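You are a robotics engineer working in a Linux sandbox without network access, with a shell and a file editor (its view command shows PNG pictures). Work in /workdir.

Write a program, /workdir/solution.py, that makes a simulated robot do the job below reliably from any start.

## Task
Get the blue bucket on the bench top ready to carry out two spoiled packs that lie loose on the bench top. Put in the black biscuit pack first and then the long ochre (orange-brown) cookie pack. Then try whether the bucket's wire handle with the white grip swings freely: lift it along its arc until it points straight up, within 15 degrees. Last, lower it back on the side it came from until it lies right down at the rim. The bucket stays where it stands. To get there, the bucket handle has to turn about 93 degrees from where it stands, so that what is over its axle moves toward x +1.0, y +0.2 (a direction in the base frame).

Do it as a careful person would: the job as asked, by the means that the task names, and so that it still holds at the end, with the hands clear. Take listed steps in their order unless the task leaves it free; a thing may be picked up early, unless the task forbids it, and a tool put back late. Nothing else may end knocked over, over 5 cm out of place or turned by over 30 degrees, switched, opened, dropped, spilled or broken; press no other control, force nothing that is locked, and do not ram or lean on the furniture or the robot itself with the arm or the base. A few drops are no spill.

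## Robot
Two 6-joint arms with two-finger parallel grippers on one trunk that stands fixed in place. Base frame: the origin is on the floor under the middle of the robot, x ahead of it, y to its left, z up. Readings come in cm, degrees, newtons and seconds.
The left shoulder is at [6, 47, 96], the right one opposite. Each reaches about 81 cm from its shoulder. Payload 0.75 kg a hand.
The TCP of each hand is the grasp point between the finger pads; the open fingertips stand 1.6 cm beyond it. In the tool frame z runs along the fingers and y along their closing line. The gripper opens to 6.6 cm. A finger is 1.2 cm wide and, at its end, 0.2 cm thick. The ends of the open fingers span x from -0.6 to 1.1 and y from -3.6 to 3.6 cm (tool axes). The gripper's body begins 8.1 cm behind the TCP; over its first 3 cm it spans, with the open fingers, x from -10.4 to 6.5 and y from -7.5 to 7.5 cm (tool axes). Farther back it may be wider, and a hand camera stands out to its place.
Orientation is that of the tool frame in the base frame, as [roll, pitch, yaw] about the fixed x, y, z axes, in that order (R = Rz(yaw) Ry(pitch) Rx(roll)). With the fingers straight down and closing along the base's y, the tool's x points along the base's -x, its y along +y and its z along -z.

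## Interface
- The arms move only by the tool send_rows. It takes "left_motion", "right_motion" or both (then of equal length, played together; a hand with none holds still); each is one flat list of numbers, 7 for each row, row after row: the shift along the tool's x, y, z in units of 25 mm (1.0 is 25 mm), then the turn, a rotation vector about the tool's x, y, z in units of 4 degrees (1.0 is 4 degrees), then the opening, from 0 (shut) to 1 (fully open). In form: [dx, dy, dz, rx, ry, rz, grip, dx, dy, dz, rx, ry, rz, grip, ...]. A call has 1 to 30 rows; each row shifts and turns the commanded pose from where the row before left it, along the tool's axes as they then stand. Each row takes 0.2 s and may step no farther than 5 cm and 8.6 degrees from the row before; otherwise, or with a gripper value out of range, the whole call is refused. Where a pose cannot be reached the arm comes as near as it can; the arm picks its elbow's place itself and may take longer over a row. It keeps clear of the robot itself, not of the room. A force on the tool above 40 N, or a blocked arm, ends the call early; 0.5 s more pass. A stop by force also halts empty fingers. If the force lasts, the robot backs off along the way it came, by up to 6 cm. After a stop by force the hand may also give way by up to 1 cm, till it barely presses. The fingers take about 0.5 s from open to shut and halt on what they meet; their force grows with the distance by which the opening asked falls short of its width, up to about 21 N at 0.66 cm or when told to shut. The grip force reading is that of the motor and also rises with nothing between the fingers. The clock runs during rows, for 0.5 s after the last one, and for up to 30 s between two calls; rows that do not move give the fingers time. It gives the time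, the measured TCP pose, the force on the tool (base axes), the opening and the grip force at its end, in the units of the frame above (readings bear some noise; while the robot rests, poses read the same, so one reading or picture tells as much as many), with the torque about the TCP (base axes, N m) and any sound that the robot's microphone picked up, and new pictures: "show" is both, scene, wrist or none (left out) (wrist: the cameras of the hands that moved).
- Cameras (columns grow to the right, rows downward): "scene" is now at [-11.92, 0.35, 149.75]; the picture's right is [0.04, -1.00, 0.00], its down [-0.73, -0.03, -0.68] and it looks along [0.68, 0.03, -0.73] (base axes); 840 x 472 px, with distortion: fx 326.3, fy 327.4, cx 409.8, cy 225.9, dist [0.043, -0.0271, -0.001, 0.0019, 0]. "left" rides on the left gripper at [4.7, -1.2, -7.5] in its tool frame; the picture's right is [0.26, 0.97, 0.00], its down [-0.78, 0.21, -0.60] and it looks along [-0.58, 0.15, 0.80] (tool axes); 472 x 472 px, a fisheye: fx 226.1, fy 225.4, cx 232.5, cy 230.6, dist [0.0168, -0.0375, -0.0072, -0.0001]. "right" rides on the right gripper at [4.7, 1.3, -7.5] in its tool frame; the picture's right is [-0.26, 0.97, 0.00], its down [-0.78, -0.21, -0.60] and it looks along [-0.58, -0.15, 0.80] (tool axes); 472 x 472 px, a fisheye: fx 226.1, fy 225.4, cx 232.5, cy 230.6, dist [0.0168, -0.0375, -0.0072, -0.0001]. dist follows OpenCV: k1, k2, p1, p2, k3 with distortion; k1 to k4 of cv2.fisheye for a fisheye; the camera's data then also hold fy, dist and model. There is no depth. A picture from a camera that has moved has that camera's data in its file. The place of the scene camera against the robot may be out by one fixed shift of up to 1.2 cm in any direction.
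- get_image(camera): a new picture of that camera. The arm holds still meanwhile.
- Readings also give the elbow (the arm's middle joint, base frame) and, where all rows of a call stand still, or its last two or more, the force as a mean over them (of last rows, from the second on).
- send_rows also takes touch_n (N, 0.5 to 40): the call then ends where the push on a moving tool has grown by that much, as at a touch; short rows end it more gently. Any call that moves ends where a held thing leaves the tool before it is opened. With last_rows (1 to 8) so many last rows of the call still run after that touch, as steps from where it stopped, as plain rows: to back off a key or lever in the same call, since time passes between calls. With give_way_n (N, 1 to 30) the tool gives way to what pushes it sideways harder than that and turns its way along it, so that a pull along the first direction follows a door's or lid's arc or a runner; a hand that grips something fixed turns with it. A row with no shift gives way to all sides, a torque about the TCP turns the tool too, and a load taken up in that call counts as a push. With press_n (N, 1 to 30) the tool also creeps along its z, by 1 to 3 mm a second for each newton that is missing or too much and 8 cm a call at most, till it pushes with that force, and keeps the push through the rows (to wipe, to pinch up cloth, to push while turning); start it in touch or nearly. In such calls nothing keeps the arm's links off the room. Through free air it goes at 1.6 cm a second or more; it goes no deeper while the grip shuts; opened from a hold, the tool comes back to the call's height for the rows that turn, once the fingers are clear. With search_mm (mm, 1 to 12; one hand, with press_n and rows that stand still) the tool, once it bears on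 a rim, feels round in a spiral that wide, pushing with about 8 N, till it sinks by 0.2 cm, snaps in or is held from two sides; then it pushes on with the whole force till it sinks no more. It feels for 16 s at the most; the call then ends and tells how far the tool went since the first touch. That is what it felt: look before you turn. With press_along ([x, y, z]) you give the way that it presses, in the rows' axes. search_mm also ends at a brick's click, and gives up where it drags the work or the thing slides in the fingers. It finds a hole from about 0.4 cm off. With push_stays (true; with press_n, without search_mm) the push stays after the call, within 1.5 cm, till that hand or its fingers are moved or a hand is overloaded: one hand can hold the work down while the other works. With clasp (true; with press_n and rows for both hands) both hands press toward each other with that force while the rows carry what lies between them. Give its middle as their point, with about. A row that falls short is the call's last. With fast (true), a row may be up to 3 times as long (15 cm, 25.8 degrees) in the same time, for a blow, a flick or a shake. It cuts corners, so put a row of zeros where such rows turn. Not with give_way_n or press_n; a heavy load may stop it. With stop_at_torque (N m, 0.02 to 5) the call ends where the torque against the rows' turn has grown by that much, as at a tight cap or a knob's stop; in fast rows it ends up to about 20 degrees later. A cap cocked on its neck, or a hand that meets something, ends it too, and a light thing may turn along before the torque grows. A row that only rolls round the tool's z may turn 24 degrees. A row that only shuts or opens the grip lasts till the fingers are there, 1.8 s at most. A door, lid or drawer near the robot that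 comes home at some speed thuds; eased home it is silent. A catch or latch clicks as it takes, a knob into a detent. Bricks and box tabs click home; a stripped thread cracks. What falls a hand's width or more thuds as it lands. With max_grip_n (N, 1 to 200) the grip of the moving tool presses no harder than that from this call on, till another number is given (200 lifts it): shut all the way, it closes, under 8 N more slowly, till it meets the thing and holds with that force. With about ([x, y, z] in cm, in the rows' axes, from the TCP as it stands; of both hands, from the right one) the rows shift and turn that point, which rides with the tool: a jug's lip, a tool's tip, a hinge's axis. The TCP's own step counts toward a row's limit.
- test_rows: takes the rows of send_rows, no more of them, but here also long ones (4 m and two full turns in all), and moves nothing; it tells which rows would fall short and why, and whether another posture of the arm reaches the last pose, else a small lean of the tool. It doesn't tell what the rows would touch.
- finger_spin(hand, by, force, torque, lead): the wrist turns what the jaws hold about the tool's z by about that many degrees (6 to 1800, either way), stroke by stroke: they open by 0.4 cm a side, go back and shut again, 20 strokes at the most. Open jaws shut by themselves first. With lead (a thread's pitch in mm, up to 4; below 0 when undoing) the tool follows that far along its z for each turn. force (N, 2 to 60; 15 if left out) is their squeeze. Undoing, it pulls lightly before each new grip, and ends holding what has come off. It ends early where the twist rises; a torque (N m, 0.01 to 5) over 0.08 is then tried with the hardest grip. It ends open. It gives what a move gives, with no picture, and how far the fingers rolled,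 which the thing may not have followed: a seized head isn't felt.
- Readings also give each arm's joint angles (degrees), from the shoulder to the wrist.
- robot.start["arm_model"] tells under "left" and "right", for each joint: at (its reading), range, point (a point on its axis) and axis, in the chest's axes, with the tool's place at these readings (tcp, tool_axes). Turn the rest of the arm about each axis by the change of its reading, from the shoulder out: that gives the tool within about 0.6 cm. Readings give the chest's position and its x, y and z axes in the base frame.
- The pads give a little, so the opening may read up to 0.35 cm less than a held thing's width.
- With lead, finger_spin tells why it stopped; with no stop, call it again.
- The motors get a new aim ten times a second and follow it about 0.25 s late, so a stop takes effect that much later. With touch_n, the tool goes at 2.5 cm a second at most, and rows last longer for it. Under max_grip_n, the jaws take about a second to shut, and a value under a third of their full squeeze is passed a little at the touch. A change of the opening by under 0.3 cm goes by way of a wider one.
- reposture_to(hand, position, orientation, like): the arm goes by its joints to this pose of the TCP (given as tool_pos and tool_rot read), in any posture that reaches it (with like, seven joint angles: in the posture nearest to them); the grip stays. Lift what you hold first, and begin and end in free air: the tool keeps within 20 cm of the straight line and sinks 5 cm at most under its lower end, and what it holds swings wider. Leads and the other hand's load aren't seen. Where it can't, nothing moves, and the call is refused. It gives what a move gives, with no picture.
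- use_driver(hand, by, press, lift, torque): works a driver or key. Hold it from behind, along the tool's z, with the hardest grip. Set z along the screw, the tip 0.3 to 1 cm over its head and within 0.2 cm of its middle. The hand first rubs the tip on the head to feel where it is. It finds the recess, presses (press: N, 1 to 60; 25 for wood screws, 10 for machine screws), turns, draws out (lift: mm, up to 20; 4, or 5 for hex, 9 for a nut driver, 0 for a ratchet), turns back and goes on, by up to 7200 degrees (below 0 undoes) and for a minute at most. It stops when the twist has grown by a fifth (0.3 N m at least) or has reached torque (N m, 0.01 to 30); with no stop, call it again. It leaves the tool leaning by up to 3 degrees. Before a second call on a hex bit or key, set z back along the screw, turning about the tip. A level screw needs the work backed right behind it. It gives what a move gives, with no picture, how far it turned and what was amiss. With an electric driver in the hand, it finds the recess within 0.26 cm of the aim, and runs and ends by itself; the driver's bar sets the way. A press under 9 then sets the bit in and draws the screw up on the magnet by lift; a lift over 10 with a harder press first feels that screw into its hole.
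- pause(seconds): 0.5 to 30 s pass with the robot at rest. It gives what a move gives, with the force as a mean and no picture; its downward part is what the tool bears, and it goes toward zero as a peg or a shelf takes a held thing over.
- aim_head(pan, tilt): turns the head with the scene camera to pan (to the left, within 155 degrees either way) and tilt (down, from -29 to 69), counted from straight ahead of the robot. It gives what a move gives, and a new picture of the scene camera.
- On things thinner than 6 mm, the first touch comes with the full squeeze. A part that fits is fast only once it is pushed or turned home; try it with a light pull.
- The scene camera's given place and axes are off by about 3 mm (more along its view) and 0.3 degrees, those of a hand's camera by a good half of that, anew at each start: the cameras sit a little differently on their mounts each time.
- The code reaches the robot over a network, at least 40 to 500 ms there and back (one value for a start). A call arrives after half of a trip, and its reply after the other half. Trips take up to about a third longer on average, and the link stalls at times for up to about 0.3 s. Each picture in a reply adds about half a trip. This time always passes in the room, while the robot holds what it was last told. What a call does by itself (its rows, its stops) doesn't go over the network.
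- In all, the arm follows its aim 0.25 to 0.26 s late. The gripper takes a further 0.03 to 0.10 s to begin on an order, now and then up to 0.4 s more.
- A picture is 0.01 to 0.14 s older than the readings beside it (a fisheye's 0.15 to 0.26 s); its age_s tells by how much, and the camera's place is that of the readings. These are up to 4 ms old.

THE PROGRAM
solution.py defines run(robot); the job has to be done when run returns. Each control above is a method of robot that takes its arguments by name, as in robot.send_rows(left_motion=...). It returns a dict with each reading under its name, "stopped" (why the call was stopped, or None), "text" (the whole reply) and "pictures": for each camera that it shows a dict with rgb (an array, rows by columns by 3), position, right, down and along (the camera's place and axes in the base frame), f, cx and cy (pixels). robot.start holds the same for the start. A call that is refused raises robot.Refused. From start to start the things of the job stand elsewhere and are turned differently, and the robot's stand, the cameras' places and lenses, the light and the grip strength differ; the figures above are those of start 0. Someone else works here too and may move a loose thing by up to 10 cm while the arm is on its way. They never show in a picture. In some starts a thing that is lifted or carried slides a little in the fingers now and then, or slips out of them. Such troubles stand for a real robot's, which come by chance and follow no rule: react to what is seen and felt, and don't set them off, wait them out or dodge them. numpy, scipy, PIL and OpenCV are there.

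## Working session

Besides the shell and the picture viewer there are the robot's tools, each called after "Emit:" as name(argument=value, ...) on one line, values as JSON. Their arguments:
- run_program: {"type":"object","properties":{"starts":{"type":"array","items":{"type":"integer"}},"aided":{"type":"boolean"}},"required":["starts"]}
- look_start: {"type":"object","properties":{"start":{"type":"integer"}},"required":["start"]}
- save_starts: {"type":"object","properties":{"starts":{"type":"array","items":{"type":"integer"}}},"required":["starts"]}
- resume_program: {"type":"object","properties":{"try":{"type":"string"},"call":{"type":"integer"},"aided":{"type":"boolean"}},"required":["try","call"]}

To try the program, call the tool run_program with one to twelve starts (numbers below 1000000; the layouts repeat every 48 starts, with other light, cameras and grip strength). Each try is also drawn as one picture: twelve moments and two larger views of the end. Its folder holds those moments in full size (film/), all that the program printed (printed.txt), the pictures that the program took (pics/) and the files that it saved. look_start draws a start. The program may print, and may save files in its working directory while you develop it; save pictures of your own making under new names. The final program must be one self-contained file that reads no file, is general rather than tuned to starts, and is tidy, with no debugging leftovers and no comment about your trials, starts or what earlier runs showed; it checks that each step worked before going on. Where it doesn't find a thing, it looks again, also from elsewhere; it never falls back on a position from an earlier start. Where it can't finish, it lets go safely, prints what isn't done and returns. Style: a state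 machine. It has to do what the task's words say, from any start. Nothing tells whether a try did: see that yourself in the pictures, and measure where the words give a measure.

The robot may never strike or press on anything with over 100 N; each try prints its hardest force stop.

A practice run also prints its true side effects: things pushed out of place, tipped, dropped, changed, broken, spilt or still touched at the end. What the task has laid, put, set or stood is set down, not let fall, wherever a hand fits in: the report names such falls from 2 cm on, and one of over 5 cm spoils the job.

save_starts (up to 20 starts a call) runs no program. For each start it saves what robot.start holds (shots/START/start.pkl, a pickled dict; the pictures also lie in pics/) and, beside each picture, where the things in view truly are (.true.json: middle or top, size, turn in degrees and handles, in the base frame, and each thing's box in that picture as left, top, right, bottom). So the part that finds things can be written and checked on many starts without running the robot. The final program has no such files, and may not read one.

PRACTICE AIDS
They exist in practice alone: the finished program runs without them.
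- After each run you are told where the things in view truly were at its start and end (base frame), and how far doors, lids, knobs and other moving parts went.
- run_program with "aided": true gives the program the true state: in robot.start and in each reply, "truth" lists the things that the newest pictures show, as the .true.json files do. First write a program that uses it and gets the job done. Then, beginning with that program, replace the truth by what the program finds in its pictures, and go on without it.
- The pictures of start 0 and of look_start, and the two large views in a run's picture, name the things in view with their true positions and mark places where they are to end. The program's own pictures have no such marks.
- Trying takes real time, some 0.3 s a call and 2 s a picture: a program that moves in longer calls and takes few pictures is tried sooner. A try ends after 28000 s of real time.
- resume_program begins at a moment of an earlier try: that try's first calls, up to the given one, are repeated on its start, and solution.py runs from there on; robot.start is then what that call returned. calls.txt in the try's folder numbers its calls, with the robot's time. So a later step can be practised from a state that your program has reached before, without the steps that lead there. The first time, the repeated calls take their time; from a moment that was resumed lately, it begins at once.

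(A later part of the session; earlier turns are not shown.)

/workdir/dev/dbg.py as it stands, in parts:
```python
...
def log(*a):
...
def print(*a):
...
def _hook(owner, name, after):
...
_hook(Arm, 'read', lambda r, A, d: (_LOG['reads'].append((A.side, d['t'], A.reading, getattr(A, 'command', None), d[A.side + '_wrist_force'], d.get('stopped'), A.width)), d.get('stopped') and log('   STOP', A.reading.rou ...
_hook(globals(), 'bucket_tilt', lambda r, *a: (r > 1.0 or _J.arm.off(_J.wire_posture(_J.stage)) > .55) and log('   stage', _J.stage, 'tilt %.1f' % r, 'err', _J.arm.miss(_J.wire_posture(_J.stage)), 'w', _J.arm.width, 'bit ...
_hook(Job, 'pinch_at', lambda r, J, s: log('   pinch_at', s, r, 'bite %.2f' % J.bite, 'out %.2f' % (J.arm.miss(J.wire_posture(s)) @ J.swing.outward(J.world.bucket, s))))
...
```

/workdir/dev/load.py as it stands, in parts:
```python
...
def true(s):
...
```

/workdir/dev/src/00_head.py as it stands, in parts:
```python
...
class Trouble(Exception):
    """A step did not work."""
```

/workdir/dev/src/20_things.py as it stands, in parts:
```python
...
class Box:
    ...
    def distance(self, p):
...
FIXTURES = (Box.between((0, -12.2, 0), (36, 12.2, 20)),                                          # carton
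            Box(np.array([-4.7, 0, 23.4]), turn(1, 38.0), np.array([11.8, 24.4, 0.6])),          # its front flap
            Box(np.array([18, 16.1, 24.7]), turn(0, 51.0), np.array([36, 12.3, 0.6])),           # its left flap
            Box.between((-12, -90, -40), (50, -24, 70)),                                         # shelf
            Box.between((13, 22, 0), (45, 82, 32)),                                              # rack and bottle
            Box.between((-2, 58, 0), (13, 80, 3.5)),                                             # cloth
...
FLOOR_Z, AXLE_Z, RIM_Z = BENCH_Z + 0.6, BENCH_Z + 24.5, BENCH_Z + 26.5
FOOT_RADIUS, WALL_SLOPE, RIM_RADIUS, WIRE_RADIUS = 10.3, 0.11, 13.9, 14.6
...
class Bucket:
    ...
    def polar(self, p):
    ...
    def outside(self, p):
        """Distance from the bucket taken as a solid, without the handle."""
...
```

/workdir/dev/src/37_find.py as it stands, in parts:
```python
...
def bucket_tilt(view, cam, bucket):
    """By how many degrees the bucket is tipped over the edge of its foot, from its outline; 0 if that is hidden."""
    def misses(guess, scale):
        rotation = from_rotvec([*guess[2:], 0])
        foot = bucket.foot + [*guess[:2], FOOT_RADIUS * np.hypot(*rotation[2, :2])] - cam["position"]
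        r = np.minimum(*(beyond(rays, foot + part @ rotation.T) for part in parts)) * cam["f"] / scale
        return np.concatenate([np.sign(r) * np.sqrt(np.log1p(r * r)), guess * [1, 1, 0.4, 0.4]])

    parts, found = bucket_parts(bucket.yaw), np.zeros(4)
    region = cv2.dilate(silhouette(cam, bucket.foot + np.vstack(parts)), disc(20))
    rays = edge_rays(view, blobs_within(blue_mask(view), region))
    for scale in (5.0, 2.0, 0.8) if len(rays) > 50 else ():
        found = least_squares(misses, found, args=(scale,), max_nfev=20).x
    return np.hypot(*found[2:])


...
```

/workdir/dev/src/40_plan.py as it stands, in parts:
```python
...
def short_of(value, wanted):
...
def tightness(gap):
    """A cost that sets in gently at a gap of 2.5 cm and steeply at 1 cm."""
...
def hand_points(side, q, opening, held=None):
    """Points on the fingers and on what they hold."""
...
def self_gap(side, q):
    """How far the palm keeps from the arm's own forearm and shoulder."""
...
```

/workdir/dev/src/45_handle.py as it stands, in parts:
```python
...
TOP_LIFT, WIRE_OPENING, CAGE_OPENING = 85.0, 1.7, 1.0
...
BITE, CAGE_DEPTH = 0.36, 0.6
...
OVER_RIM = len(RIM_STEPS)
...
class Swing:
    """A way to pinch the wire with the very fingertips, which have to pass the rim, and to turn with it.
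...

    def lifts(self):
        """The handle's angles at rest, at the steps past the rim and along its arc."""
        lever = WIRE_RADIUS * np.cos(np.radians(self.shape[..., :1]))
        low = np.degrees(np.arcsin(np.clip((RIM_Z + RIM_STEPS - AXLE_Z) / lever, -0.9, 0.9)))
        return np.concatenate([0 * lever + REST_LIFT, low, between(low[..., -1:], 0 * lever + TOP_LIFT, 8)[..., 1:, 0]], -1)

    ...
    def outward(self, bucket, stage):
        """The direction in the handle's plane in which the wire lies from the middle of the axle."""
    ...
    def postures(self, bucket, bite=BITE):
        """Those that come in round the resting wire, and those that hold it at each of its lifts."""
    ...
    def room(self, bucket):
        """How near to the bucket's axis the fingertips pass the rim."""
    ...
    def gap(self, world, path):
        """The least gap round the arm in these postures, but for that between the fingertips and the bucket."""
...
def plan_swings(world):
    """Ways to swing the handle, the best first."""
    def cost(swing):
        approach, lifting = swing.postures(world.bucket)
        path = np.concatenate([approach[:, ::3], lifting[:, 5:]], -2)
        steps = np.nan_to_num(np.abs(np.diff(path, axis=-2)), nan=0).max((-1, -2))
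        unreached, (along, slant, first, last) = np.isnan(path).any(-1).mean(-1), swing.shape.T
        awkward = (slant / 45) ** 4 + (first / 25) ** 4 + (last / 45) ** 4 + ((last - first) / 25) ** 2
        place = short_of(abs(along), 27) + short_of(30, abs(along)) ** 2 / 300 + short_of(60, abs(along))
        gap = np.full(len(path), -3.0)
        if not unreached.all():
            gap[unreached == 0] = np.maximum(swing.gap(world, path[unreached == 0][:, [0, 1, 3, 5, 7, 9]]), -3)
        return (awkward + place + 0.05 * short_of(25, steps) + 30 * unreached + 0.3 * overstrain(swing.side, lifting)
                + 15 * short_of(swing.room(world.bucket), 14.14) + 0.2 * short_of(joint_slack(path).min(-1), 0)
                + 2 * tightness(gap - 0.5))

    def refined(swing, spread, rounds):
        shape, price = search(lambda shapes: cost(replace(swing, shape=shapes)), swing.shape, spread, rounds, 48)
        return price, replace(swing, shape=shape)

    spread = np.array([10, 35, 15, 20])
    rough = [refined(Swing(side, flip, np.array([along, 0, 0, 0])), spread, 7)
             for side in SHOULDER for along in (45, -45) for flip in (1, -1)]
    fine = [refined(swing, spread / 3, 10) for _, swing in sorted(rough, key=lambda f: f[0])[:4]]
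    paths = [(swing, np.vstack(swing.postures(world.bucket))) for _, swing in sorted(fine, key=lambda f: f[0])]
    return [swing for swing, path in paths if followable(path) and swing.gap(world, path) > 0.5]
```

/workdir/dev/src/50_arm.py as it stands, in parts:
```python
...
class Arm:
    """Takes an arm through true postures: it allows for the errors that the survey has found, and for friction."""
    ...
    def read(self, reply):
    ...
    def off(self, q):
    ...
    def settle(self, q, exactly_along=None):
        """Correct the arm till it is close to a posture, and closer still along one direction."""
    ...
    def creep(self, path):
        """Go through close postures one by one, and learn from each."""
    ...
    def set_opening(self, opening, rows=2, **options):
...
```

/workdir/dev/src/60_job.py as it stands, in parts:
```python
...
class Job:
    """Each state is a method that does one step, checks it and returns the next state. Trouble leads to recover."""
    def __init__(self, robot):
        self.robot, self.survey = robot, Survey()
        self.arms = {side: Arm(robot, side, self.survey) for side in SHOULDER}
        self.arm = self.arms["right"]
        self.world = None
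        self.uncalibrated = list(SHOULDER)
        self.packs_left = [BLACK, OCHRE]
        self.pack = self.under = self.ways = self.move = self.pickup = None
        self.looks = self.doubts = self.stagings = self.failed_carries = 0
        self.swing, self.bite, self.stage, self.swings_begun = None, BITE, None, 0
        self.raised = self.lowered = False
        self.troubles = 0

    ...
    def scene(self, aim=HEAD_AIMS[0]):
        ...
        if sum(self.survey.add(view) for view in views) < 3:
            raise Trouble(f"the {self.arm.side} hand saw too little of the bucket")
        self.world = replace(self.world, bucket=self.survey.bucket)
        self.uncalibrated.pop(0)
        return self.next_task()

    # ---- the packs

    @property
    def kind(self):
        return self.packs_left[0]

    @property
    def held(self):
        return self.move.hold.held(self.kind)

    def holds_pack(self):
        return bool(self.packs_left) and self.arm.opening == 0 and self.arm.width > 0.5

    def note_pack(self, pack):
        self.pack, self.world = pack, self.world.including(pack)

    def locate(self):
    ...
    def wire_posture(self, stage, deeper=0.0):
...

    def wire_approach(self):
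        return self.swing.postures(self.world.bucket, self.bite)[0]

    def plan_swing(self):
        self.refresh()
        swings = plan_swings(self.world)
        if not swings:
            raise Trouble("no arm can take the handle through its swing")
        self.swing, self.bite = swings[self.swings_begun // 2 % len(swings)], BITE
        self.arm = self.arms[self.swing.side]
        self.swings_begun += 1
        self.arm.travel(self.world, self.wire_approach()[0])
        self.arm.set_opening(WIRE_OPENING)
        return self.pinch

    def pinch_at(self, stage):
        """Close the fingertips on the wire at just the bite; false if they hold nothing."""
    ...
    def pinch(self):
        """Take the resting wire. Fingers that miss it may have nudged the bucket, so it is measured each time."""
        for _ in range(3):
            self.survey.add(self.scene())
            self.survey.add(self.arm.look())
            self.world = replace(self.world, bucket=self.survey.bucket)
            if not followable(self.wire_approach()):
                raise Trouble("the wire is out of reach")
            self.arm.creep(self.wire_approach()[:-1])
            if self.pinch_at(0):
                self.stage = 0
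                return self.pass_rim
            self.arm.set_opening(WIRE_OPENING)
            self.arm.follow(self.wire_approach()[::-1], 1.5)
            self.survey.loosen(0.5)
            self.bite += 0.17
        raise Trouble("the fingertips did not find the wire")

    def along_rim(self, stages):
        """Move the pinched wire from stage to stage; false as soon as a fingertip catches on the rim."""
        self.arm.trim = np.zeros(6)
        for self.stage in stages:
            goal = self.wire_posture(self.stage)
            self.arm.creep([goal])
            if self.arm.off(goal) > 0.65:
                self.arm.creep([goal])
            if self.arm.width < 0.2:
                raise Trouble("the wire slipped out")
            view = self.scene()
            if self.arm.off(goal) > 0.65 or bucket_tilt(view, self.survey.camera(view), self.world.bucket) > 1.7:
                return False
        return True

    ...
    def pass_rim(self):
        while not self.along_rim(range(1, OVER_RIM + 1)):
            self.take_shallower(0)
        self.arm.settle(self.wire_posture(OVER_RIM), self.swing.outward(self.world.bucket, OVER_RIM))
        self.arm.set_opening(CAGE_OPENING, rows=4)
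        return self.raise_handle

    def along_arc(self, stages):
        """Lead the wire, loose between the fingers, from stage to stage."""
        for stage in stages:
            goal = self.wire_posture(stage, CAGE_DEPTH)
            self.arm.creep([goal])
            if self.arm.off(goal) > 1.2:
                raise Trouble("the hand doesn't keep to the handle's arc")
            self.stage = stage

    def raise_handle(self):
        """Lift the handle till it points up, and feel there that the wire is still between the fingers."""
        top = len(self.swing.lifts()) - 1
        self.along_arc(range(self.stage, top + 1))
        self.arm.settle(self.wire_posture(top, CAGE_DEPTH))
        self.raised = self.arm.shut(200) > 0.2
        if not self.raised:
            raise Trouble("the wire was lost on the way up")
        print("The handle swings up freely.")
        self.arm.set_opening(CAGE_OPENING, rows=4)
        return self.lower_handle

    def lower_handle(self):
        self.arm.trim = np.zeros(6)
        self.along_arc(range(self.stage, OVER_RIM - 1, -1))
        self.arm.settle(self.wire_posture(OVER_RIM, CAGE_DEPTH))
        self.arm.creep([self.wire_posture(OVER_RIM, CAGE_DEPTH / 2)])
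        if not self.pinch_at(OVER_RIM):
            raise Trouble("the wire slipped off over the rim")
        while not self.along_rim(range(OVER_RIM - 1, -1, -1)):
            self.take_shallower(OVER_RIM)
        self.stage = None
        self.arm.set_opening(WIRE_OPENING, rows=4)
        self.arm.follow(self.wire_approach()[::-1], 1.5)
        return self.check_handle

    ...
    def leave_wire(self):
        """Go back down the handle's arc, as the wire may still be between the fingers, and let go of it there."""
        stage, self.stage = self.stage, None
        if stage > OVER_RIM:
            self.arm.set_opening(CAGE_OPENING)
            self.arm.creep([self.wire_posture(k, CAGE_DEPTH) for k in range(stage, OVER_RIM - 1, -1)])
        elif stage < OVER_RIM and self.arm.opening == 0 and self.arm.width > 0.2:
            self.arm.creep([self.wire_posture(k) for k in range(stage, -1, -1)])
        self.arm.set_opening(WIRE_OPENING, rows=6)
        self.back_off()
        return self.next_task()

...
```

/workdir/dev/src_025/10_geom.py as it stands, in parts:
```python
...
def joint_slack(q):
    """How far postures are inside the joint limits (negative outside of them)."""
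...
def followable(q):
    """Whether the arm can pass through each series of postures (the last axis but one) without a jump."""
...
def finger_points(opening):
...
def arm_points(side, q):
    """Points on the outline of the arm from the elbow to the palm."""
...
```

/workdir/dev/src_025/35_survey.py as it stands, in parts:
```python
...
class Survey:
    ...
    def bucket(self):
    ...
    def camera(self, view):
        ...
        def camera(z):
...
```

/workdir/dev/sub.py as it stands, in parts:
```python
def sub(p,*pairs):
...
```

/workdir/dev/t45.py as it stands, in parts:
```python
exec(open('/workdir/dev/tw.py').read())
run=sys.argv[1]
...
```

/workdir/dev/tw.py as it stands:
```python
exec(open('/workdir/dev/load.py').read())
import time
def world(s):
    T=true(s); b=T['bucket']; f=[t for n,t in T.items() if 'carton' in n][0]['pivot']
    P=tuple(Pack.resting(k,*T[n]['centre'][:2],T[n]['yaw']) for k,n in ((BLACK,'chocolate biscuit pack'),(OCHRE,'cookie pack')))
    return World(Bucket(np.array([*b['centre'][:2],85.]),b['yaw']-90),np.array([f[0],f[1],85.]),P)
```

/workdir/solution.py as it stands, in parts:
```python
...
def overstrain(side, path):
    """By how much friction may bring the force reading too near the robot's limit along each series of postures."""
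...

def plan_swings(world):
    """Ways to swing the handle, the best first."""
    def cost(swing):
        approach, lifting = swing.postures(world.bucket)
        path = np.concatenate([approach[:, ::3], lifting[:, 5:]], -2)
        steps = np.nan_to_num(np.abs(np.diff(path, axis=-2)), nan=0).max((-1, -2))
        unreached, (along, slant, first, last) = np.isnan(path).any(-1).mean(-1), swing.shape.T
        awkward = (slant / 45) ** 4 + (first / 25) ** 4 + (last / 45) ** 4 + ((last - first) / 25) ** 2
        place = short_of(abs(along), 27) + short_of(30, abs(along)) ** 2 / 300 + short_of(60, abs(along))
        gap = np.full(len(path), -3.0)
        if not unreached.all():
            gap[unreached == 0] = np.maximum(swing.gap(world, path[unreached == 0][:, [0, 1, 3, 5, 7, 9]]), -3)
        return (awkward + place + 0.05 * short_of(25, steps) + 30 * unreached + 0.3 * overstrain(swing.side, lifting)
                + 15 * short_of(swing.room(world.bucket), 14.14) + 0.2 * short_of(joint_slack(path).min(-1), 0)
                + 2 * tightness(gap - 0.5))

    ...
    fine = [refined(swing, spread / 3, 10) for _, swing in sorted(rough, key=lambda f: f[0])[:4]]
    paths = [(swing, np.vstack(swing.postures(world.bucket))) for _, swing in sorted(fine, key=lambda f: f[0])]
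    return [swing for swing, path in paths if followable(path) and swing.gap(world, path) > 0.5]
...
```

```bash
cd /workdir && cat > dev/t46.py <<'EOF'
exec(open('/workdir/dev/tw.py').read())
for s in map(int,sys.argv[1:]):
    W=replace(world(s),packs=()); print(s,W.bucket,W.carton)
    rng=np.random.default_rng(0)
    sh=rng.uniform([-78,-75,-50,-60],[-25,75,50,60],(20000,4))
    for side,sg in (('right',1),('left',-1)):
      for flip in (1,-1):
        shape=sh*[sg,1,1,1]
        S=Swing(side,flip,shape); ap,li=S.postures(W.bucket); path=np.concatenate([ap,li],-2)
        reach=~np.isnan(path).any((-1,-2)); ok=followable(path); room=S.room(W.bucket)
        idx=np.flatnonzero(ok&(room>14.05))
        g=np.array([S.gap(W,path[i]) for i in idx[:600]])
        print(' ',side,flip,'reach',reach.sum(),'followable',ok.sum(),'room',len(idx), 'best', *[(shape[idx[k]].round().astype(int).tolist(),round(float(g[k]),1)) for k in np.argsort(-g)[:4]])
EOF
OMP_NUM_THREADS=1 python3 dev/t46.py 21 13 34; ls shots/21/pics; grep -n "aim_head\|get_image" runs/032_start13/calls.txt | head -40 | tr '\n' ';'
```

```text
21 Bucket(foot=array([ 54.1, -15. ,  85. ]), yaw=-27.0) [ 58.7 -52.   85. ]
  right 1 reach 10100 followable 7296 room 4427 best ([-78, -48, -8, -15], 1.7) ([-78, -44, 14, -23], 1.0) ([-73, -53, 7, -22], 1.0) ([-75, -51, 5, 4], 0.6)
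  right -1 reach 10416 followable 5343 room 3221 best ([-78, -44, 14, -23], 2.4) ([-73, -53, 7, -22], 1.8) ([-78, -48, -8, -15], 1.6) ([-75, -51, 5, 4], 0.9)
  left 1 reach 0 followable 0 room 0 best
  left -1 reach 0 followable 0 room 0 best
13 Bucket(foot=array([ 54.6, -10. ,  85. ]), yaw=-17.0) [ 63.7 -47.   85. ]
  right 1 reach 7744 followable 5934 room 3486 best ([-77, -56, -3, -7], 1.8) ([-71, -63, -4, -23], 1.3) ([-78, -48, -8, -15], 1.2) ([-69, -61, 25, -22], 0.7)
  right -1 reach 8008 followable 4463 room 2623 best ([-78, -44, 14, -23], 2.5) ([-78, -48, -8, -15], 2.1) ([-77, -56, -3, -7], 1.9) ([-73, -53, 7, -22], 1.8)
  left 1 reach 342 followable 58 room 33 best ([78, 45, 38, -41], 3.0) ([77, 53, 25, -33], 2.8) ([77, 48, 19, -18], 2.6) ([76, 55, 23, -38], 2.5)
  left -1 reach 318 followable 226 room 117 best ([77, 39, 0, -16], 3.8) ([78, 46, 19, -23], 3.5) ([74, 45, -7, -17], 3.4) ([77, 48, 19, -18], 3.4)
34 Bucket(foot=array([ 51.9, -11.1,  85. ]), yaw=-3.0) [ 58.7 -42.   85. ]
  right 1 reach 5770 followable 5092 room 2855 best ([-77, -6, -50, -48], -1.0) ([-76, -66, 27, -38], -1.2) ([-73, -70, 36, -13], -1.3) ([-54, -37, -22, 23], -1.3)
  right -1 reach 6084 followable 3626 room 1940 best ([-78, -65, 33, -26], -0.6) ([-77, -66, 28, -17], -1.2) ([-70, -67, 39, -52], -1.2) ([-72, -63, 35, -49], -1.3)
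  left 1 reach 2629 followable 985 room 688 best ([75, 31, 4, -4], 4.4) ([76, 26, 16, -13], 4.4) ([72, 27, 22, -6], 4.4) ([75, 23, 20, -13], 4.4)
  left -1 reach 2432 followable 1480 room 930 best ([78, 35, 0, -6], 4.4) ([77, 31, -4, -6], 4.4) ([75, 31, 4, -4], 4.4) ([76, 26, 16, -13], 4.4)
000_left.json
000_left.png
000_left.true.json
000_right.json
000_right.png
000_right.true.json
000_scene.json
000_scene.png
000_scene.true.json
1:1 1.3 s aim_head;4:4 8.5 s get_image;7:7 17.6 s get_image;11:11 30.5 s get_image;15:15 40.5 s get_image;20:20 56.6 s get_image;23:23 64.8 s get_image;26:26 72.8 s get_image;29:29 77.5 s get_image;31:31 85.5 s aim_head;35:35 110.5 s get_image;40:40 122.4 s get_image;44:44 127.2 s get_image;48:48 131.6 s get_image;56:56 157.8 s get_image;62:62 178.1 s get_image;63:63 178.5 s get_image;66:66 188.6 s aim_head;71:71 229.2 s get_image;75:75 238.5 s get_image;79:79 242.7 s get_image;83:83 247.1 s get_image;90:90 264.3 s get_image;99:99 291.8 s get_image;103:103 302.6 s get_image;107:107 307.2 s get_image;111:111 311.7 s get_image;118:118 336.0 s get_image;125:125 358.7 s get_image;126:126 359.1 s get_image;129:129 369.8 s aim_head;133:133 386.9 s aim_head;135:135 389.2 s get_image;143:143 400.6 s aim_head;145:145 403.9 s aim_head;147:147 407.4 s aim_head;149:149 410.9 s aim_head;151:151 414.4 s aim_head;177:177 460.5 s aim_head;181:181 475.4 s aim_head;
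```

View /workdir/shots/21/pics/000_scene.png

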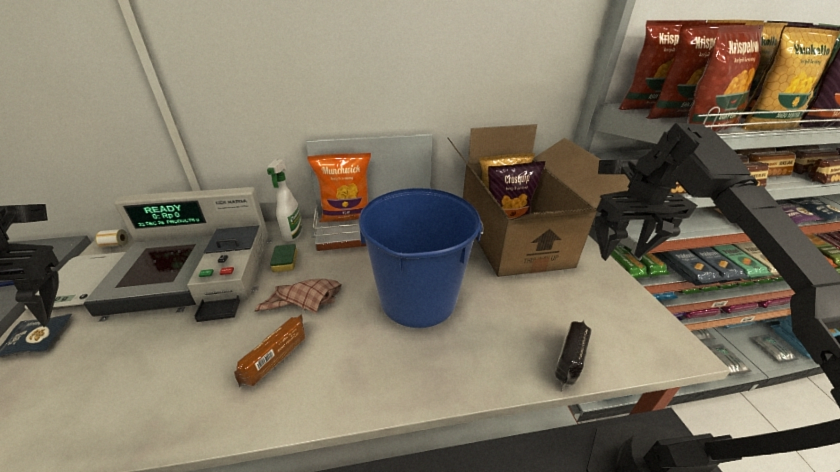

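```bash
cd /workdir && cat > dev/t47.py <<'EOF'
exec(open('/workdir/dev/tw.py').read())
s=int(sys.argv[1]); W=replace(world(s),packs=())
for flip in (1,-1):
  for shape in ([-60,-60,3,3],[-65,-60,0,0],[-70,-60,0,0],[-65,-50,0,0],[-60,-70,0,0],[-55,-70,0,0],[-55,-60,-20,-20],[-55,-60,20,20],[-60,-60,20,-10],[-60,-60,0,-25]):
    S=Swing('right',flip,np.array(shape,float)); path=np.vstack(S.postures(W.bucket))
    pts=arm_points('right',path); fing=hand_points('right',path,1.7); roots=fing[...,finger_points(0)[:,2]<-1,:]
    d=np.array([b.distance(pts-W.carton).min(-1) for b in FIXTURES[:3]]).round(1)
    r,z=W.bucket.polar(pts); hd=np.hypot(r - WIRE_RADIUS, z - AXLE_Z + 0.5) - 1.0
    f=lambda a:'%.1f@%d'%(np.nanmin(a),np.nanargmin(a))
    print(flip,shape,'body',f(d[0]),'front',f(d[1]),'left',f(d[2]),'bucket',f(W.bucket.outside(pts).min(-1)),'handle',f(hd.min(-1)),'roots',f(W.bucket.outside(roots).min(-1)),'self',f(self_gap('right',path)),'slack',f(joint_slack(path)),'room %.2f'%S.room(W.bucket))
EOF
OMP_NUM_THREADS=1 python3 dev/t47.py 21
```

```text
1 [-60, -60, 3, 3] body 6.7@3 front -0.3@8 left 6.2@12 bucket 3.7@6 handle 1.9@7 roots 1.5@10 self 2.2@16 slack 19.9@8 room 14.14
1 [-65, -60, 0, 0] body 8.3@10 front -0.2@8 left 7.0@16 bucket 3.6@5 handle 1.9@6 roots 1.5@6 self 1.9@16 slack 9.0@7 room 14.16
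1 [-70, -60, 0, 0] body 8.4@16 front 1.6@16 left 7.3@16 bucket 3.6@5 handle 1.9@5 roots 1.5@14 self 1.5@16 slack -3.8@5 room 14.16
1 [-65, -50, 0, 0] body 6.8@3 front -0.3@3 left 7.1@10 bucket 5.1@5 handle 3.3@6 roots 2.1@6 self 2.4@16 slack 28.5@9 room 14.16
1 [-60, -70, 0, 0] body 7.9@11 front -0.1@7 left 6.5@16 bucket 2.1@6 handle 0.3@6 roots 0.9@6 self 1.8@16 slack -1.3@6 room 14.15
1 [-55, -70, 0, 0] body 6.8@3 front -0.3@3 left 5.9@12 bucket 2.1@8 handle 0.3@8 roots 0.9@5 self 2.2@16 slack 10.7@8 room 14.15
1 [-55, -60, -20, -20] body 7.2@6 front -0.1@2 left 6.8@8 bucket 3.0@5 handle 1.4@15 roots 1.0@3 self 2.4@9 slack 14.2@16 room 14.06
1 [-55, -60, 20, 20] body 3.1@7 front -0.3@9 left 3.6@13 bucket 3.8@3 handle 1.5@16 roots 0.8@11 self 2.2@16 slack 22.8@5 room 14.06
1 [-60, -60, 20, -10] body 5.8@6 front -0.2@6 left 6.3@11 bucket 3.7@3 handle 1.7@3 roots 1.4@10 self 2.3@16 slack 13.4@3 room 14.08
1 [-60, -60, 0, -25] body 6.8@3 front -0.3@3 left 7.7@9 bucket 3.5@8 handle 1.5@12 roots 1.4@16 self 2.4@16 slack 4.3@16 room 14.16
-1 [-60, -60, 3, 3] body 7.2@10 front -0.0@15 left 6.3@12 bucket 3.8@3 handle 2.1@6 roots 1.3@10 self 2.2@16 slack 18.3@8 room 14.14
-1 [-65, -60, 0, 0] body 8.3@11 front 0.9@3 left 7.0@16 bucket 3.4@16 handle 2.0@5 roots 1.4@6 self 1.9@16 slack 7.1@7 room 14.16
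-1 [-70, -60, 0, 0] body 8.4@16 front 1.9@16 left 7.4@16 bucket 2.8@16 handle 2.0@5 roots 1.4@11 self 1.4@16 slack -6.4@5 room 14.16
-1 [-65, -50, 0, 0] body 7.8@9 front -0.1@16 left 7.2@11 bucket 5.7@5 handle 4.0@5 roots 2.0@6 self 2.3@16 slack 27.2@9 room 14.16
-1 [-60, -70, 0, 0] body 8.0@11 front 0.9@2 left 6.5@16 bucket 1.5@16 handle -0.1@5 roots 0.7@6 self 1.7@16 slack -3.5@6 room 14.15
-1 [-55, -70, 0, 0] body 7.1@10 front -0.1@2 left 6.0@12 bucket 1.7@5 handle -0.1@5 roots 0.8@5 self 2.2@16 slack 8.9@8 room 14.15
-1 [-55, -60, -20, -20] body 7.3@7 front -0.3@2 left 6.5@3 bucket 3.4@3 handle 1.8@7 roots 0.9@3 self 2.4@5 slack 18.2@3 room 14.06
-1 [-55, -60, 20, 20] body 5.4@7 front -0.3@9 left 3.8@13 bucket 3.8@3 handle 1.8@3 roots 0.7@11 self 2.1@16 slack 21.7@5 room 14.06
-1 [-60, -60, 20, -10] body 7.1@10 front 0.2@6 left 6.4@11 bucket 3.8@3 handle 1.8@3 roots 1.3@10 self 2.4@16 slack 12.0@3 room 14.08
-1 [-60, -60, 0, -25] body 8.2@9 front -0.2@2 left 7.8@9 bucket 3.5@16 handle 2.0@8 roots 1.3@6 self 2.4@1 slack 14.5@13 room 14.16
```

```bash
cd /workdir && export OMP_NUM_THREADS=1; for s in 1 30 3; do echo == $s; python3 dev/t45.py 024_start$s 1 400 | awk 'NR==1{print} NR>1{printf "%s ", $1; match($0,/rot \[[^]]*\]/); printf "%s; ", substr($0,RSTART+4,RLENGTH-4)}' | cut -c1-1100; echo; done; python3 dev/t45.py 032_start22 135 201
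```

```text
== 1
Bucket(foot=array([49.01, -3.33, 85.  ]), yaw=np.float64(85.0))
1 [ 0.  -0.3]; 38 [-0.  -0.4]; 48 [-0.  -0.3]; 57 [-0.1 -0.3]; 59 [-0.  -0.3]; 68 [-0.1 -0.4]; 70 [-0.1 -0.3]; 74 [-0.1 -0.3]; 76 [-0.1 -0.3]; 82 [-0.1 -0.3]; 84 [-0.1 -0.3]; 86 [-0.2 -0.3]; 88 [-0.  -0.2]; 90 [0.3 0.5]; 92 [0.3 0.5]; 94 [0.2 0.4]; 96 [ 0.  -0.3]; 98 [-0.1 -0.4]; 100 [-0.1 -0.3]; 102 [-0.1 -0.3]; 104 [-0.1 -0.3]; 113 [-0.  -0.3]; 115 [-0.1 -0.3]; 117 [ 0.3 -0.5]; 119 [ 2.8 -0.6]; 121 [ 5.3 -2. ]; 123 [ 7.9 -2.7]; 129 [-0.2  0.5]; 138 [-0.1  0.6]; 140 [-0.3  0.4]; 142 [0.4 0.9]; 144 [ 3.1 -0.6]; 146 [ 6.3 -1.3]; 

== 30
Bucket(foot=array([45.02,  8.58, 85.  ]), yaw=np.float64(15.0))
1 [ 0.  -0.5]; 43 [ 0.  -0.5]; 53 [-0.  -0.5]; 57 [ 0.  -0.6]; 59 [-0.  -0.6]; 63 [-0.  -0.6]; 65 [-0.1 -0.6]; 74 [-0.  -0.6]; 76 [-0.  -0.6]; 80 [-0.  -0.5]; 82 [-0.  -0.5]; 84 [-0.1 -0.3]; 86 [ 0.  -0.7]; 88 [ 1.  -2.8]; 90 [-0.1 -0.6]; 92 [-0.1 -0.6]; 94 [-0. -1.]; 96 [-0.1 -0.3]; 98 [-0.  -0.4]; 100 [-0.  -0.6]; 102 [ 0.  -0.6]; 111 [-0.1 -0.6]; 113 [-0.  -0.5]; 115 [-0.  -0.5]; 117 [ 0.3 -4.1]; 119 [-0.2 -6.8]; 121 [  0.  -10.1]; 126 [-0.2 -0.3]; 135 [-0. -0.]; 137 [-0.1 -0. ]; 139 [-0. -0.]; 141 [-0.2 -0.1]; 143 [-0.1 -0.2]; 145 [-0.2 -0.2]; 147 [-0.1 -0.2]; 149 [-0.1 -0.3]; 151 [-0.1 -0.2]; 153 [-0.1 -0.2]; 155 [-0.1 -0.3]; 

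== 3
Bucket(foot=array([46.47, -4.07, 85.  ]), yaw=np.float64(175.0))
1 [ 0.5 -0.2]; 38 [ 0.5 -0.2]; 48 [ 0.5 -0.2]; 57 [ 0.5 -0.2]; 59 [ 0.5 -0.3]; 67 [ 0.4 -0.2]; 69 [ 0.4 -0.3]; 78 [ 0.4 -0.2]; 80 [ 0.4 -0.2]; 84 [ 0.4 -0.2]; 86 [ 0.5 -0.2]; 88 [ 0.5 -0.4]; 90 [ 0.4 -0.3]; 92 [ 0.2 -0.1]; 94 [0.2 0.1]; 96 [ 0.4 -0.3]; 98 [ 0.5 -0.3]; 100 [ 0.5 -0.4]; 102 [ 0.5 -0.2]; 104 [ 0.5 -0.3]; 106 [ 0.5 -0.3]; 111 [ 0.5 -0.2]; 113 [ 0.5 -0.3]; 115 [ 0.5 -0.3]; 117 [ 0.4 -0.2]; 119 [ 0.2 -0.1]; 121 [0.1 0. ]; 123 [ 0.3 -0.3]; 125 [ 0.4 -0.3]; 127 [ 0.5 -0.4]; 129 [ 0.4 -0.2]; 131 [ 0.4 -0.3]; 133 [ 0.5 -0.3]; 141 [ 0.5 -0.3]; 143 [ 0.4 -0.2]; 145 [ 0.7 -0.2]; 147 [0.7 2.8]; 149 [ 0. -0.]; 151 [ 0. -0.]; 153 [ 0.3 -0.2]; 155 [ 0.5 -0.3]; 157 [ 0.5 -0.4]; 159 [ 0.4 -0.4]; 161 [ 0.4 -0.3]; 

Bucket(foot=array([56.06,  5.09, 85.  ]), yaw=np.float64(106.0))
135 146 foot [0.19 0.13] rot [ 0.2 -0.6] rim shift [-0.1   0.02]
138 150 foot [0.27 0.1 ] rot [ 0.2 -0.5] rim shift [0.04 0.03]
148 181 foot [-0.01  0.27] rot [ 0.4 -0.6] rim shift [-0.29  0.08]
150 182 foot [-0.02  0.33] rot [ 0.5 -0.5] rim shift [-0.25  0.09]
152 187 foot [-0.29  0.36] rot [1.  1.3] rim shift [ 0.29 -0.1 ]
162 180 foot [-0.1   0.23] rot [ 0.4 -0.6] rim shift [-0.37  0.05]
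164 181 foot [-0.17  0.21] rot [0.8 0.2] rim shift [-0.06 -0.15]
166 186 foot [-0.33  0.25] rot [1.  1.2] rim shift [ 0.2  -0.19]
168 190 foot [0.11 0.14] rot [ 0.3 -0.8] rim shift [-0.26  0.02]
170 195 foot [0.13 0.21] rot [ 0.5 -0.6] rim shift [-0.16  0.  ]
201 146 foot [ 0.27 -0.34] rot [ 0.3 -0.7] rim shift [-0.06 -0.48]
```

```bash
cd /workdir && cat dev/sub.py
python3 - <<'EOF'
exec(open('/workdir/dev/sub.py').read())
sub('37_find.py','''    """By how many degrees the bucket is tipped over the edge of its foot, from its outline; 0 if that is hidden."""''','''    """The level rotation vector by which the bucket's outline is tipped over the edge of its foot; 0 if that is hidden."""''',
 '    return np.hypot(*found[2:])','    return found[2:]')
sub('60_job.py','''        self.swing, self.bite, self.stage, self.swings_begun = None, BITE, None, 0
''','''        self.swing = self.stage = self.upright = None
        self.bite, self.swings_begun = BITE, 0
''',
'''    def plan_swing(self):
''','''    def tilt(self):
        view = self.scene()
        return bucket_tilt(view, self.survey.camera(view), self.world.bucket)

    def plan_swing(self):
''',
'''            self.arm.creep(self.wire_approach()[:-1])
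''','''            self.upright = self.tilt()
            self.arm.creep(self.wire_approach()[:-1])
''',
'''            view = self.scene()
            if self.arm.off(goal) > 0.65 or bucket_tilt(view, self.survey.camera(view), self.world.bucket) > 1.7:
''','''            if self.arm.off(goal) > 0.65 or np.linalg.norm(self.tilt() - self.upright) > 3.3:
''')
sub('45_handle.py',"short_of(30, abs(along)) ** 2 / 300 + short_of(60, abs(along))","short_of(30, abs(along)) ** 2 / 300 + short_of(75, abs(along))",
 "+ 2 * tightness(gap - 0.5))","+ 2 * tightness(gap - 0.5) + 30 * short_of(gap, 0.7))")
EOF
dev/build.sh; OMP_NUM_THREADS=1 python3 dev/t18.py 13 21 34 30 31 4
```

```text
def sub(p,*pairs):
    p='/workdir/dev/src/'+p; s=open(p).read()
    for a,b in zip(pairs[::2],pairs[1::2]):
        assert s.count(a)==1,(p,a,s.count(a)); s=s.replace(a,b)
    open(p,'w').write(s)
def cut(p,a,b,new):
    p='/workdir/dev/src/'+p; s=open(p).read(); i=s.index(a); j=s.index(b,i) if b else len(s); open(p,'w').write(s[:i]+new+s[j:])
1817 solution.py
13 -17.0 2 r 1 [-75 -58   2  -7] room 14.15 el 111 os 0.0 gap 1.6
21 -27.0 0
34 -3.0 2 l -1 [61 48  4  2] room 14.14 el 56 os 0.0 gap 3.0
30 6.0 3 l 1 [44 41 -8 -9] room 14.14 el 73 os 0.0 gap 3.0
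31 10.0 2 l 1 [48 43 -7 -7] room 14.14 el 73 os 0.0 gap 3.0
4 91.0 4 r -1 [46 40  1  1] room 14.15 el 47 os 0.0 gap 4.1
```

```bash
cd /workdir && ls runs/032_start13/pics | grep -v json | sed -n 20,36p | tr '\n' ' '; python3 - <<'EOF'
from PIL import Image, ImageDraw
import glob
fs=[f for f in sorted(glob.glob('runs/032_start13/pics/*_right.png')) if int(f.split('/')[-1][:3])>160][:4]
print(fs)
W=Image.new('RGB',(2*800,2*800))
for k,f in enumerate(fs):
    im=Image.open(f).convert('RGB').crop((90,20,410,340)).resize((800,800),Image.LANCZOS)
    W.paste(im,(k%2*800,k//2*800))
W.save('dev/z.png')
EOF
```

```text
084_right.png 088_scene.png 094_left.png 099_left.png 103_left.png 107_left.png 116_left.png 126_right.png 131_right.png 135_right.png 139_right.png 148_right.png 156_right.png 157_right.png 160_scene.png 164_scene.png 166_right.png ['runs/032_start13/pics/166_right.png', 'runs/032_start13/pics/215_right.png', 'runs/032_start13/pics/352_right.png', 'runs/032_start13/pics/429_right.png']
```

View /workdir/dev/z.png

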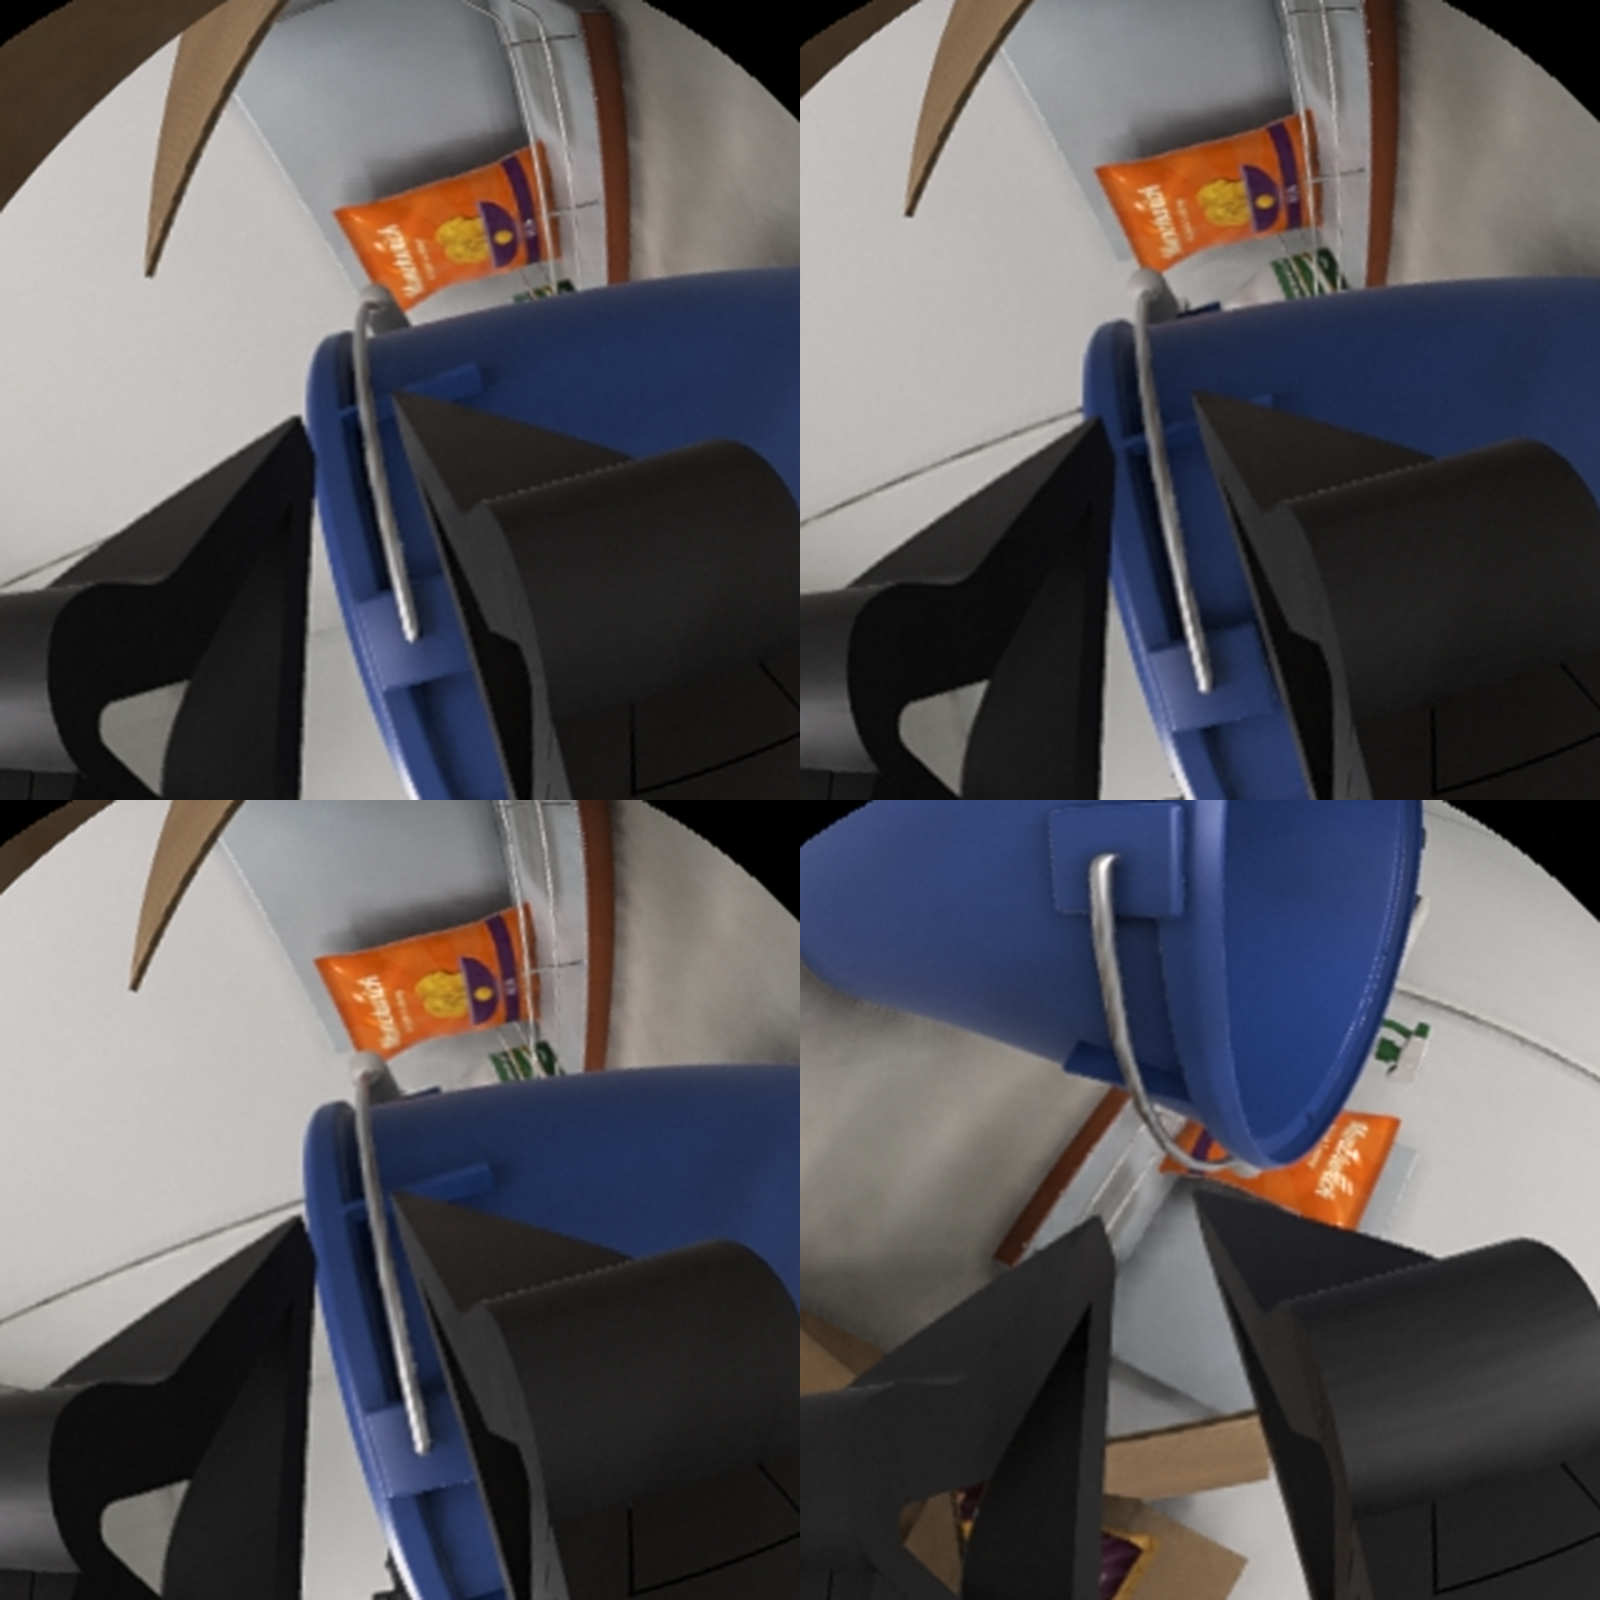

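```bash
cd /workdir && python3 - <<'EOF'
exec(open('/workdir/dev/sub.py').read())
sub('45_handle.py','''    def lifts(self):
''','''    @property
    def loose(self):
        """Whether the fingers ease off above the rim. Near the axle they would lever the bucket about if they did."""
        return abs(self.shape[0]) < 55

    def lifts(self):
''',
'''    spread = np.array([10, 35, 15, 20])
    rough = [refined(Swing(side, flip, np.array([along, 0, 0, 0])), spread, 7)
             for side in SHOULDER for along in (45, -45) for flip in (1, -1)]
''','''    spread = np.array([10, 25, 15, 20])
    rough = [refined(Swing(side, flip, np.array([along, 0.6 * along, 0, 0])), spread, 7)
             for side in SHOULDER for along in (35, -35, 70, -70) for flip in (1, -1)]
''',
"short_of(75, abs(along))","short_of(76, abs(along))")
sub('60_job.py','''        self.arm.settle(self.wire_posture(OVER_RIM), self.swing.outward(self.world.bucket, OVER_RIM))
        self.arm.set_opening(CAGE_OPENING, rows=4)
        return self.raise_handle
''','''        if self.swing.loose:
            self.arm.settle(self.wire_posture(OVER_RIM), self.swing.outward(self.world.bucket, OVER_RIM))
            self.arm.set_opening(CAGE_OPENING, rows=4)
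        return self.raise_handle
''',
'''        """Lead the wire, loose between the fingers, from stage to stage."""
        for stage in stages:
            goal = self.wire_posture(stage, CAGE_DEPTH)
''','''        """Lead the wire from stage to stage above the rim."""
        for stage in stages:
            goal = self.arc_posture(stage)
''',
'''    def wire_approach(self):
''','''    def arc_posture(self, stage):
        return self.wire_posture(stage, CAGE_DEPTH if self.swing.loose else 0.0)

    def wire_approach(self):
''',
"self.arm.settle(self.wire_posture(top, CAGE_DEPTH))","self.arm.settle(self.arc_posture(top))",
'''        print("The handle swings up freely.")
        self.arm.set_opening(CAGE_OPENING, rows=4)
''','''        print("The handle swings up freely.")
        if self.swing.loose:
            self.arm.set_opening(CAGE_OPENING, rows=4)
''',
'''        self.arm.settle(self.wire_posture(OVER_RIM, CAGE_DEPTH))
        self.arm.creep([self.wire_posture(OVER_RIM, CAGE_DEPTH / 2)])
        if not self.pinch_at(OVER_RIM):
            raise Trouble("the wire slipped off over the rim")
''','''        if self.swing.loose:
            self.arm.settle(self.arc_posture(OVER_RIM))
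            self.arm.creep([self.wire_posture(OVER_RIM, CAGE_DEPTH / 2)])
            if not self.pinch_at(OVER_RIM):
                raise Trouble("the wire slipped off over the rim")
''',
'''            self.arm.set_opening(CAGE_OPENING)
            self.arm.creep([self.wire_posture(k, CAGE_DEPTH) for k in range(stage, OVER_RIM - 1, -1)])
''','''            self.arm.set_opening(CAGE_OPENING)
            self.arm.creep([self.arc_posture(k) for k in range(stage, OVER_RIM - 1, -1)])
''')
p='/workdir/dev/dbg.py'; s=open(p).read()
i=s.index("_hook(globals(), 'bucket_tilt'"); j=s.index('\n',i)
s=s[:i]+"""_hook(Job, 'tilt', lambda r, J: J.stage is not None and (np.linalg.norm(r - J.upright) > 1.5 or J.arm.off(J.wire_posture(J.stage)) > .55) and log('   stage', J.stage, 'tilt', (r - J.upright).round(1), 'err %.1f' % J.arm.off(J.wire_posture(J.stage)), 'w', J.arm.width, 'bite %.2f' % J.bite))"""+s[j:]
open(p,'w').write(s)
EOF
cat > dev/e15.py <<'EOF'


# probe: handle only, with the truth after each creep
def run(robot):
    J = Job(robot); J.packs_left = []
    old = Arm.creep
    def creep(A, path):
        old(A, path)
        if J.stage is not None:
            r = robot.get_image(camera='scene'); T = {t['name']: t for t in r.get('truth', [])}
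            b = T.get('bucket', {}); h = [t.get('now') for n, t in T.items() if 'handle' in n]
            log('      @', J.stage, 'w', A.width, b.get('centre'), b.get('yaw'), h)
    Arm.creep = creep
    J.run()
EOF
dev/build.sh dev/dbg.py dev/e15.py; OMP_NUM_THREADS=1 python3 dev/t18.py 13 21 34 30 31 4 0 20 12; python3 -c "
import json;print([t for t in json.load(open('shots/13/pics/000_scene.true.json')) if 'bucket' in str(t)][:3])" | cut -c1-900
```

```text
1895 solution.py
13 -17.0 4 l -1 [ 68  52   6 -16] room 14.16 el 25 os 3.8 gap 1.8
21 -27.0 0
34 -3.0 4 l -1 [62 48  3  3] room 14.14 el 55 os 0.0 gap 3.0
30 6.0 4 l 1 [45 41 -7 -6] room 14.15 el 74 os 0.0 gap 3.0
31 10.0 4 l 1 [48 42 -6 -5] room 14.15 el 73 os 0.0 gap 3.0
4 91.0 4 r -1 [46 41  1  1] room 14.15 el 47 os 0.0 gap 4.1
0 -171.0 4 l 1 [-27   0   3   5] room 14.14 el 30 os 0.0 gap 3.2
20 178.0 4 r -1 [31  4  5 14] room 14.12 el 28 os 0.0 gap 3.3
12 22.0 4 l -1 [32 21  1  1] room 14.15 el 43 os 0.0 gap 3.4
[]
```

```bash
cd /workdir && cat > dev/t48.py <<'EOF'
src=open('/workdir/solution.py').read()
exec(open('/workdir/dev/tw.py').read())
import inspect,re
i=src.index('def plan_swings'); j=src.index('\n\n\n',i)
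code=src[i:j].replace("    paths = [","    for c,f in sorted(fine,key=lambda f:f[0]):\n        P=np.vstack(f.postures(world.bucket)); print('   %.1f'%c,f.side,f.flip,f.shape.round(),'room %.2f'%f.room(world.bucket),'gap %.1f'%f.gap(world,P),'slack %.1f'%joint_slack(P).min(),'os %.1f'%overstrain(f.side,P[4:]),'el',int(P[:,2].min()),followable(P))\n    paths = [")
exec(code)
for s in map(int,sys.argv[1:]):
    t=time.time(); print(s); plan_swings(replace(world(s),packs=())); print('  t %.1f'%(time.time()-t))
EOF
OMP_NUM_THREADS=1 python3 dev/t48.py 13 21 34; head -c 1200 shots/13/pics/000_scene.true.json
```

```text
13
   11.0 left -1 [ 68.  52.   6. -16.] room 14.16 gap 1.8 slack 0.5 os 3.8 el 25 True
   12.4 right -1 [-76. -53.   7.   9.] room 14.12 gap 1.5 slack 9.0 os 0.0 el 104 True
   12.4 right -1 [-76. -55.   5.  -0.] room 14.15 gap 1.6 slack 4.6 os 0.0 el 109 True
   12.8 right 1 [-76. -57.   4.  -7.] room 14.14 gap 1.8 slack 0.6 os 0.0 el 111 True
  t 4.8
21
   12.4 right -1 [-71. -57.   1. -22.] room 14.14 gap 0.7 slack -1.6 os 0.0 el 128 False
   13.1 right -1 [-76. -52. -11. -20.] room 14.05 gap -2.4 slack -7.8 os 0.0 el 128 False
   13.4 right 1 [-76. -53.  -9. -16.] room 14.05 gap -1.6 slack -6.2 os 0.0 el 128 False
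   19.3 right 1 [-72. -49. -31. -21.] room 14.02 gap 0.4 slack -2.2 os 0.0 el 117 False
  t 4.5
34
   5.4 left -1 [62. 48.  3.  3.] room 14.14 gap 3.0 slack 23.1 os 0.0 el 55 True
   5.4 left -1 [62. 47.  3.  4.] room 14.14 gap 3.0 slack 22.5 os 0.0 el 54 True
   5.6 left 1 [62. 47. 10.  8.] room 14.11 gap 3.0 slack 3.0 os 0.0 el 50 True
   5.6 left 1 [62. 48.  9.  6.] room 14.11 gap 3.0 slack 3.0 os 0.0 el 53 True
  t 5.8
{"time_s": 0.0, "things": [{"name": "chocolate biscuit pack", "centre": [32.4, -19.3, 88.7], "size": [16.0, 4.5, 7.5], "yaw": 99.0, "tilt": 0, "foot_top_z": [85.0, 92.5], "box": [517, 331, 612, 372]}, {"name": "bucket", "centre": [54.6, -10.0, 98.2], "size": [28.0, 27.6, 26.5], "yaw": 73.0, "tilt": 0, "foot_top_z": [85.0, 111.5], "box": [466, 157, 609, 307]}, {"name": "cookie pack", "centre": [47.2, 22.0, 88.3], "size": [17.4, 5.6, 6.7], "yaw": -24.0, "tilt": 0, "foot_top_z": [85.0, 91.7], "box": [354, 235, 407, 294]}, {"name": "stock carton left flap", "centre": [58.8, -47.0, 108.6], "handles": [[54.4, -47.0, 112.0]], "moves": "turns", "axis": [0.0, -1.0, 0.0], "pivot": [63.7, -47.0, 104.8], "now": 52.3, "shut_open": [-90.0, 60.0], "box": [642, 201, 815, 221]}]}
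```

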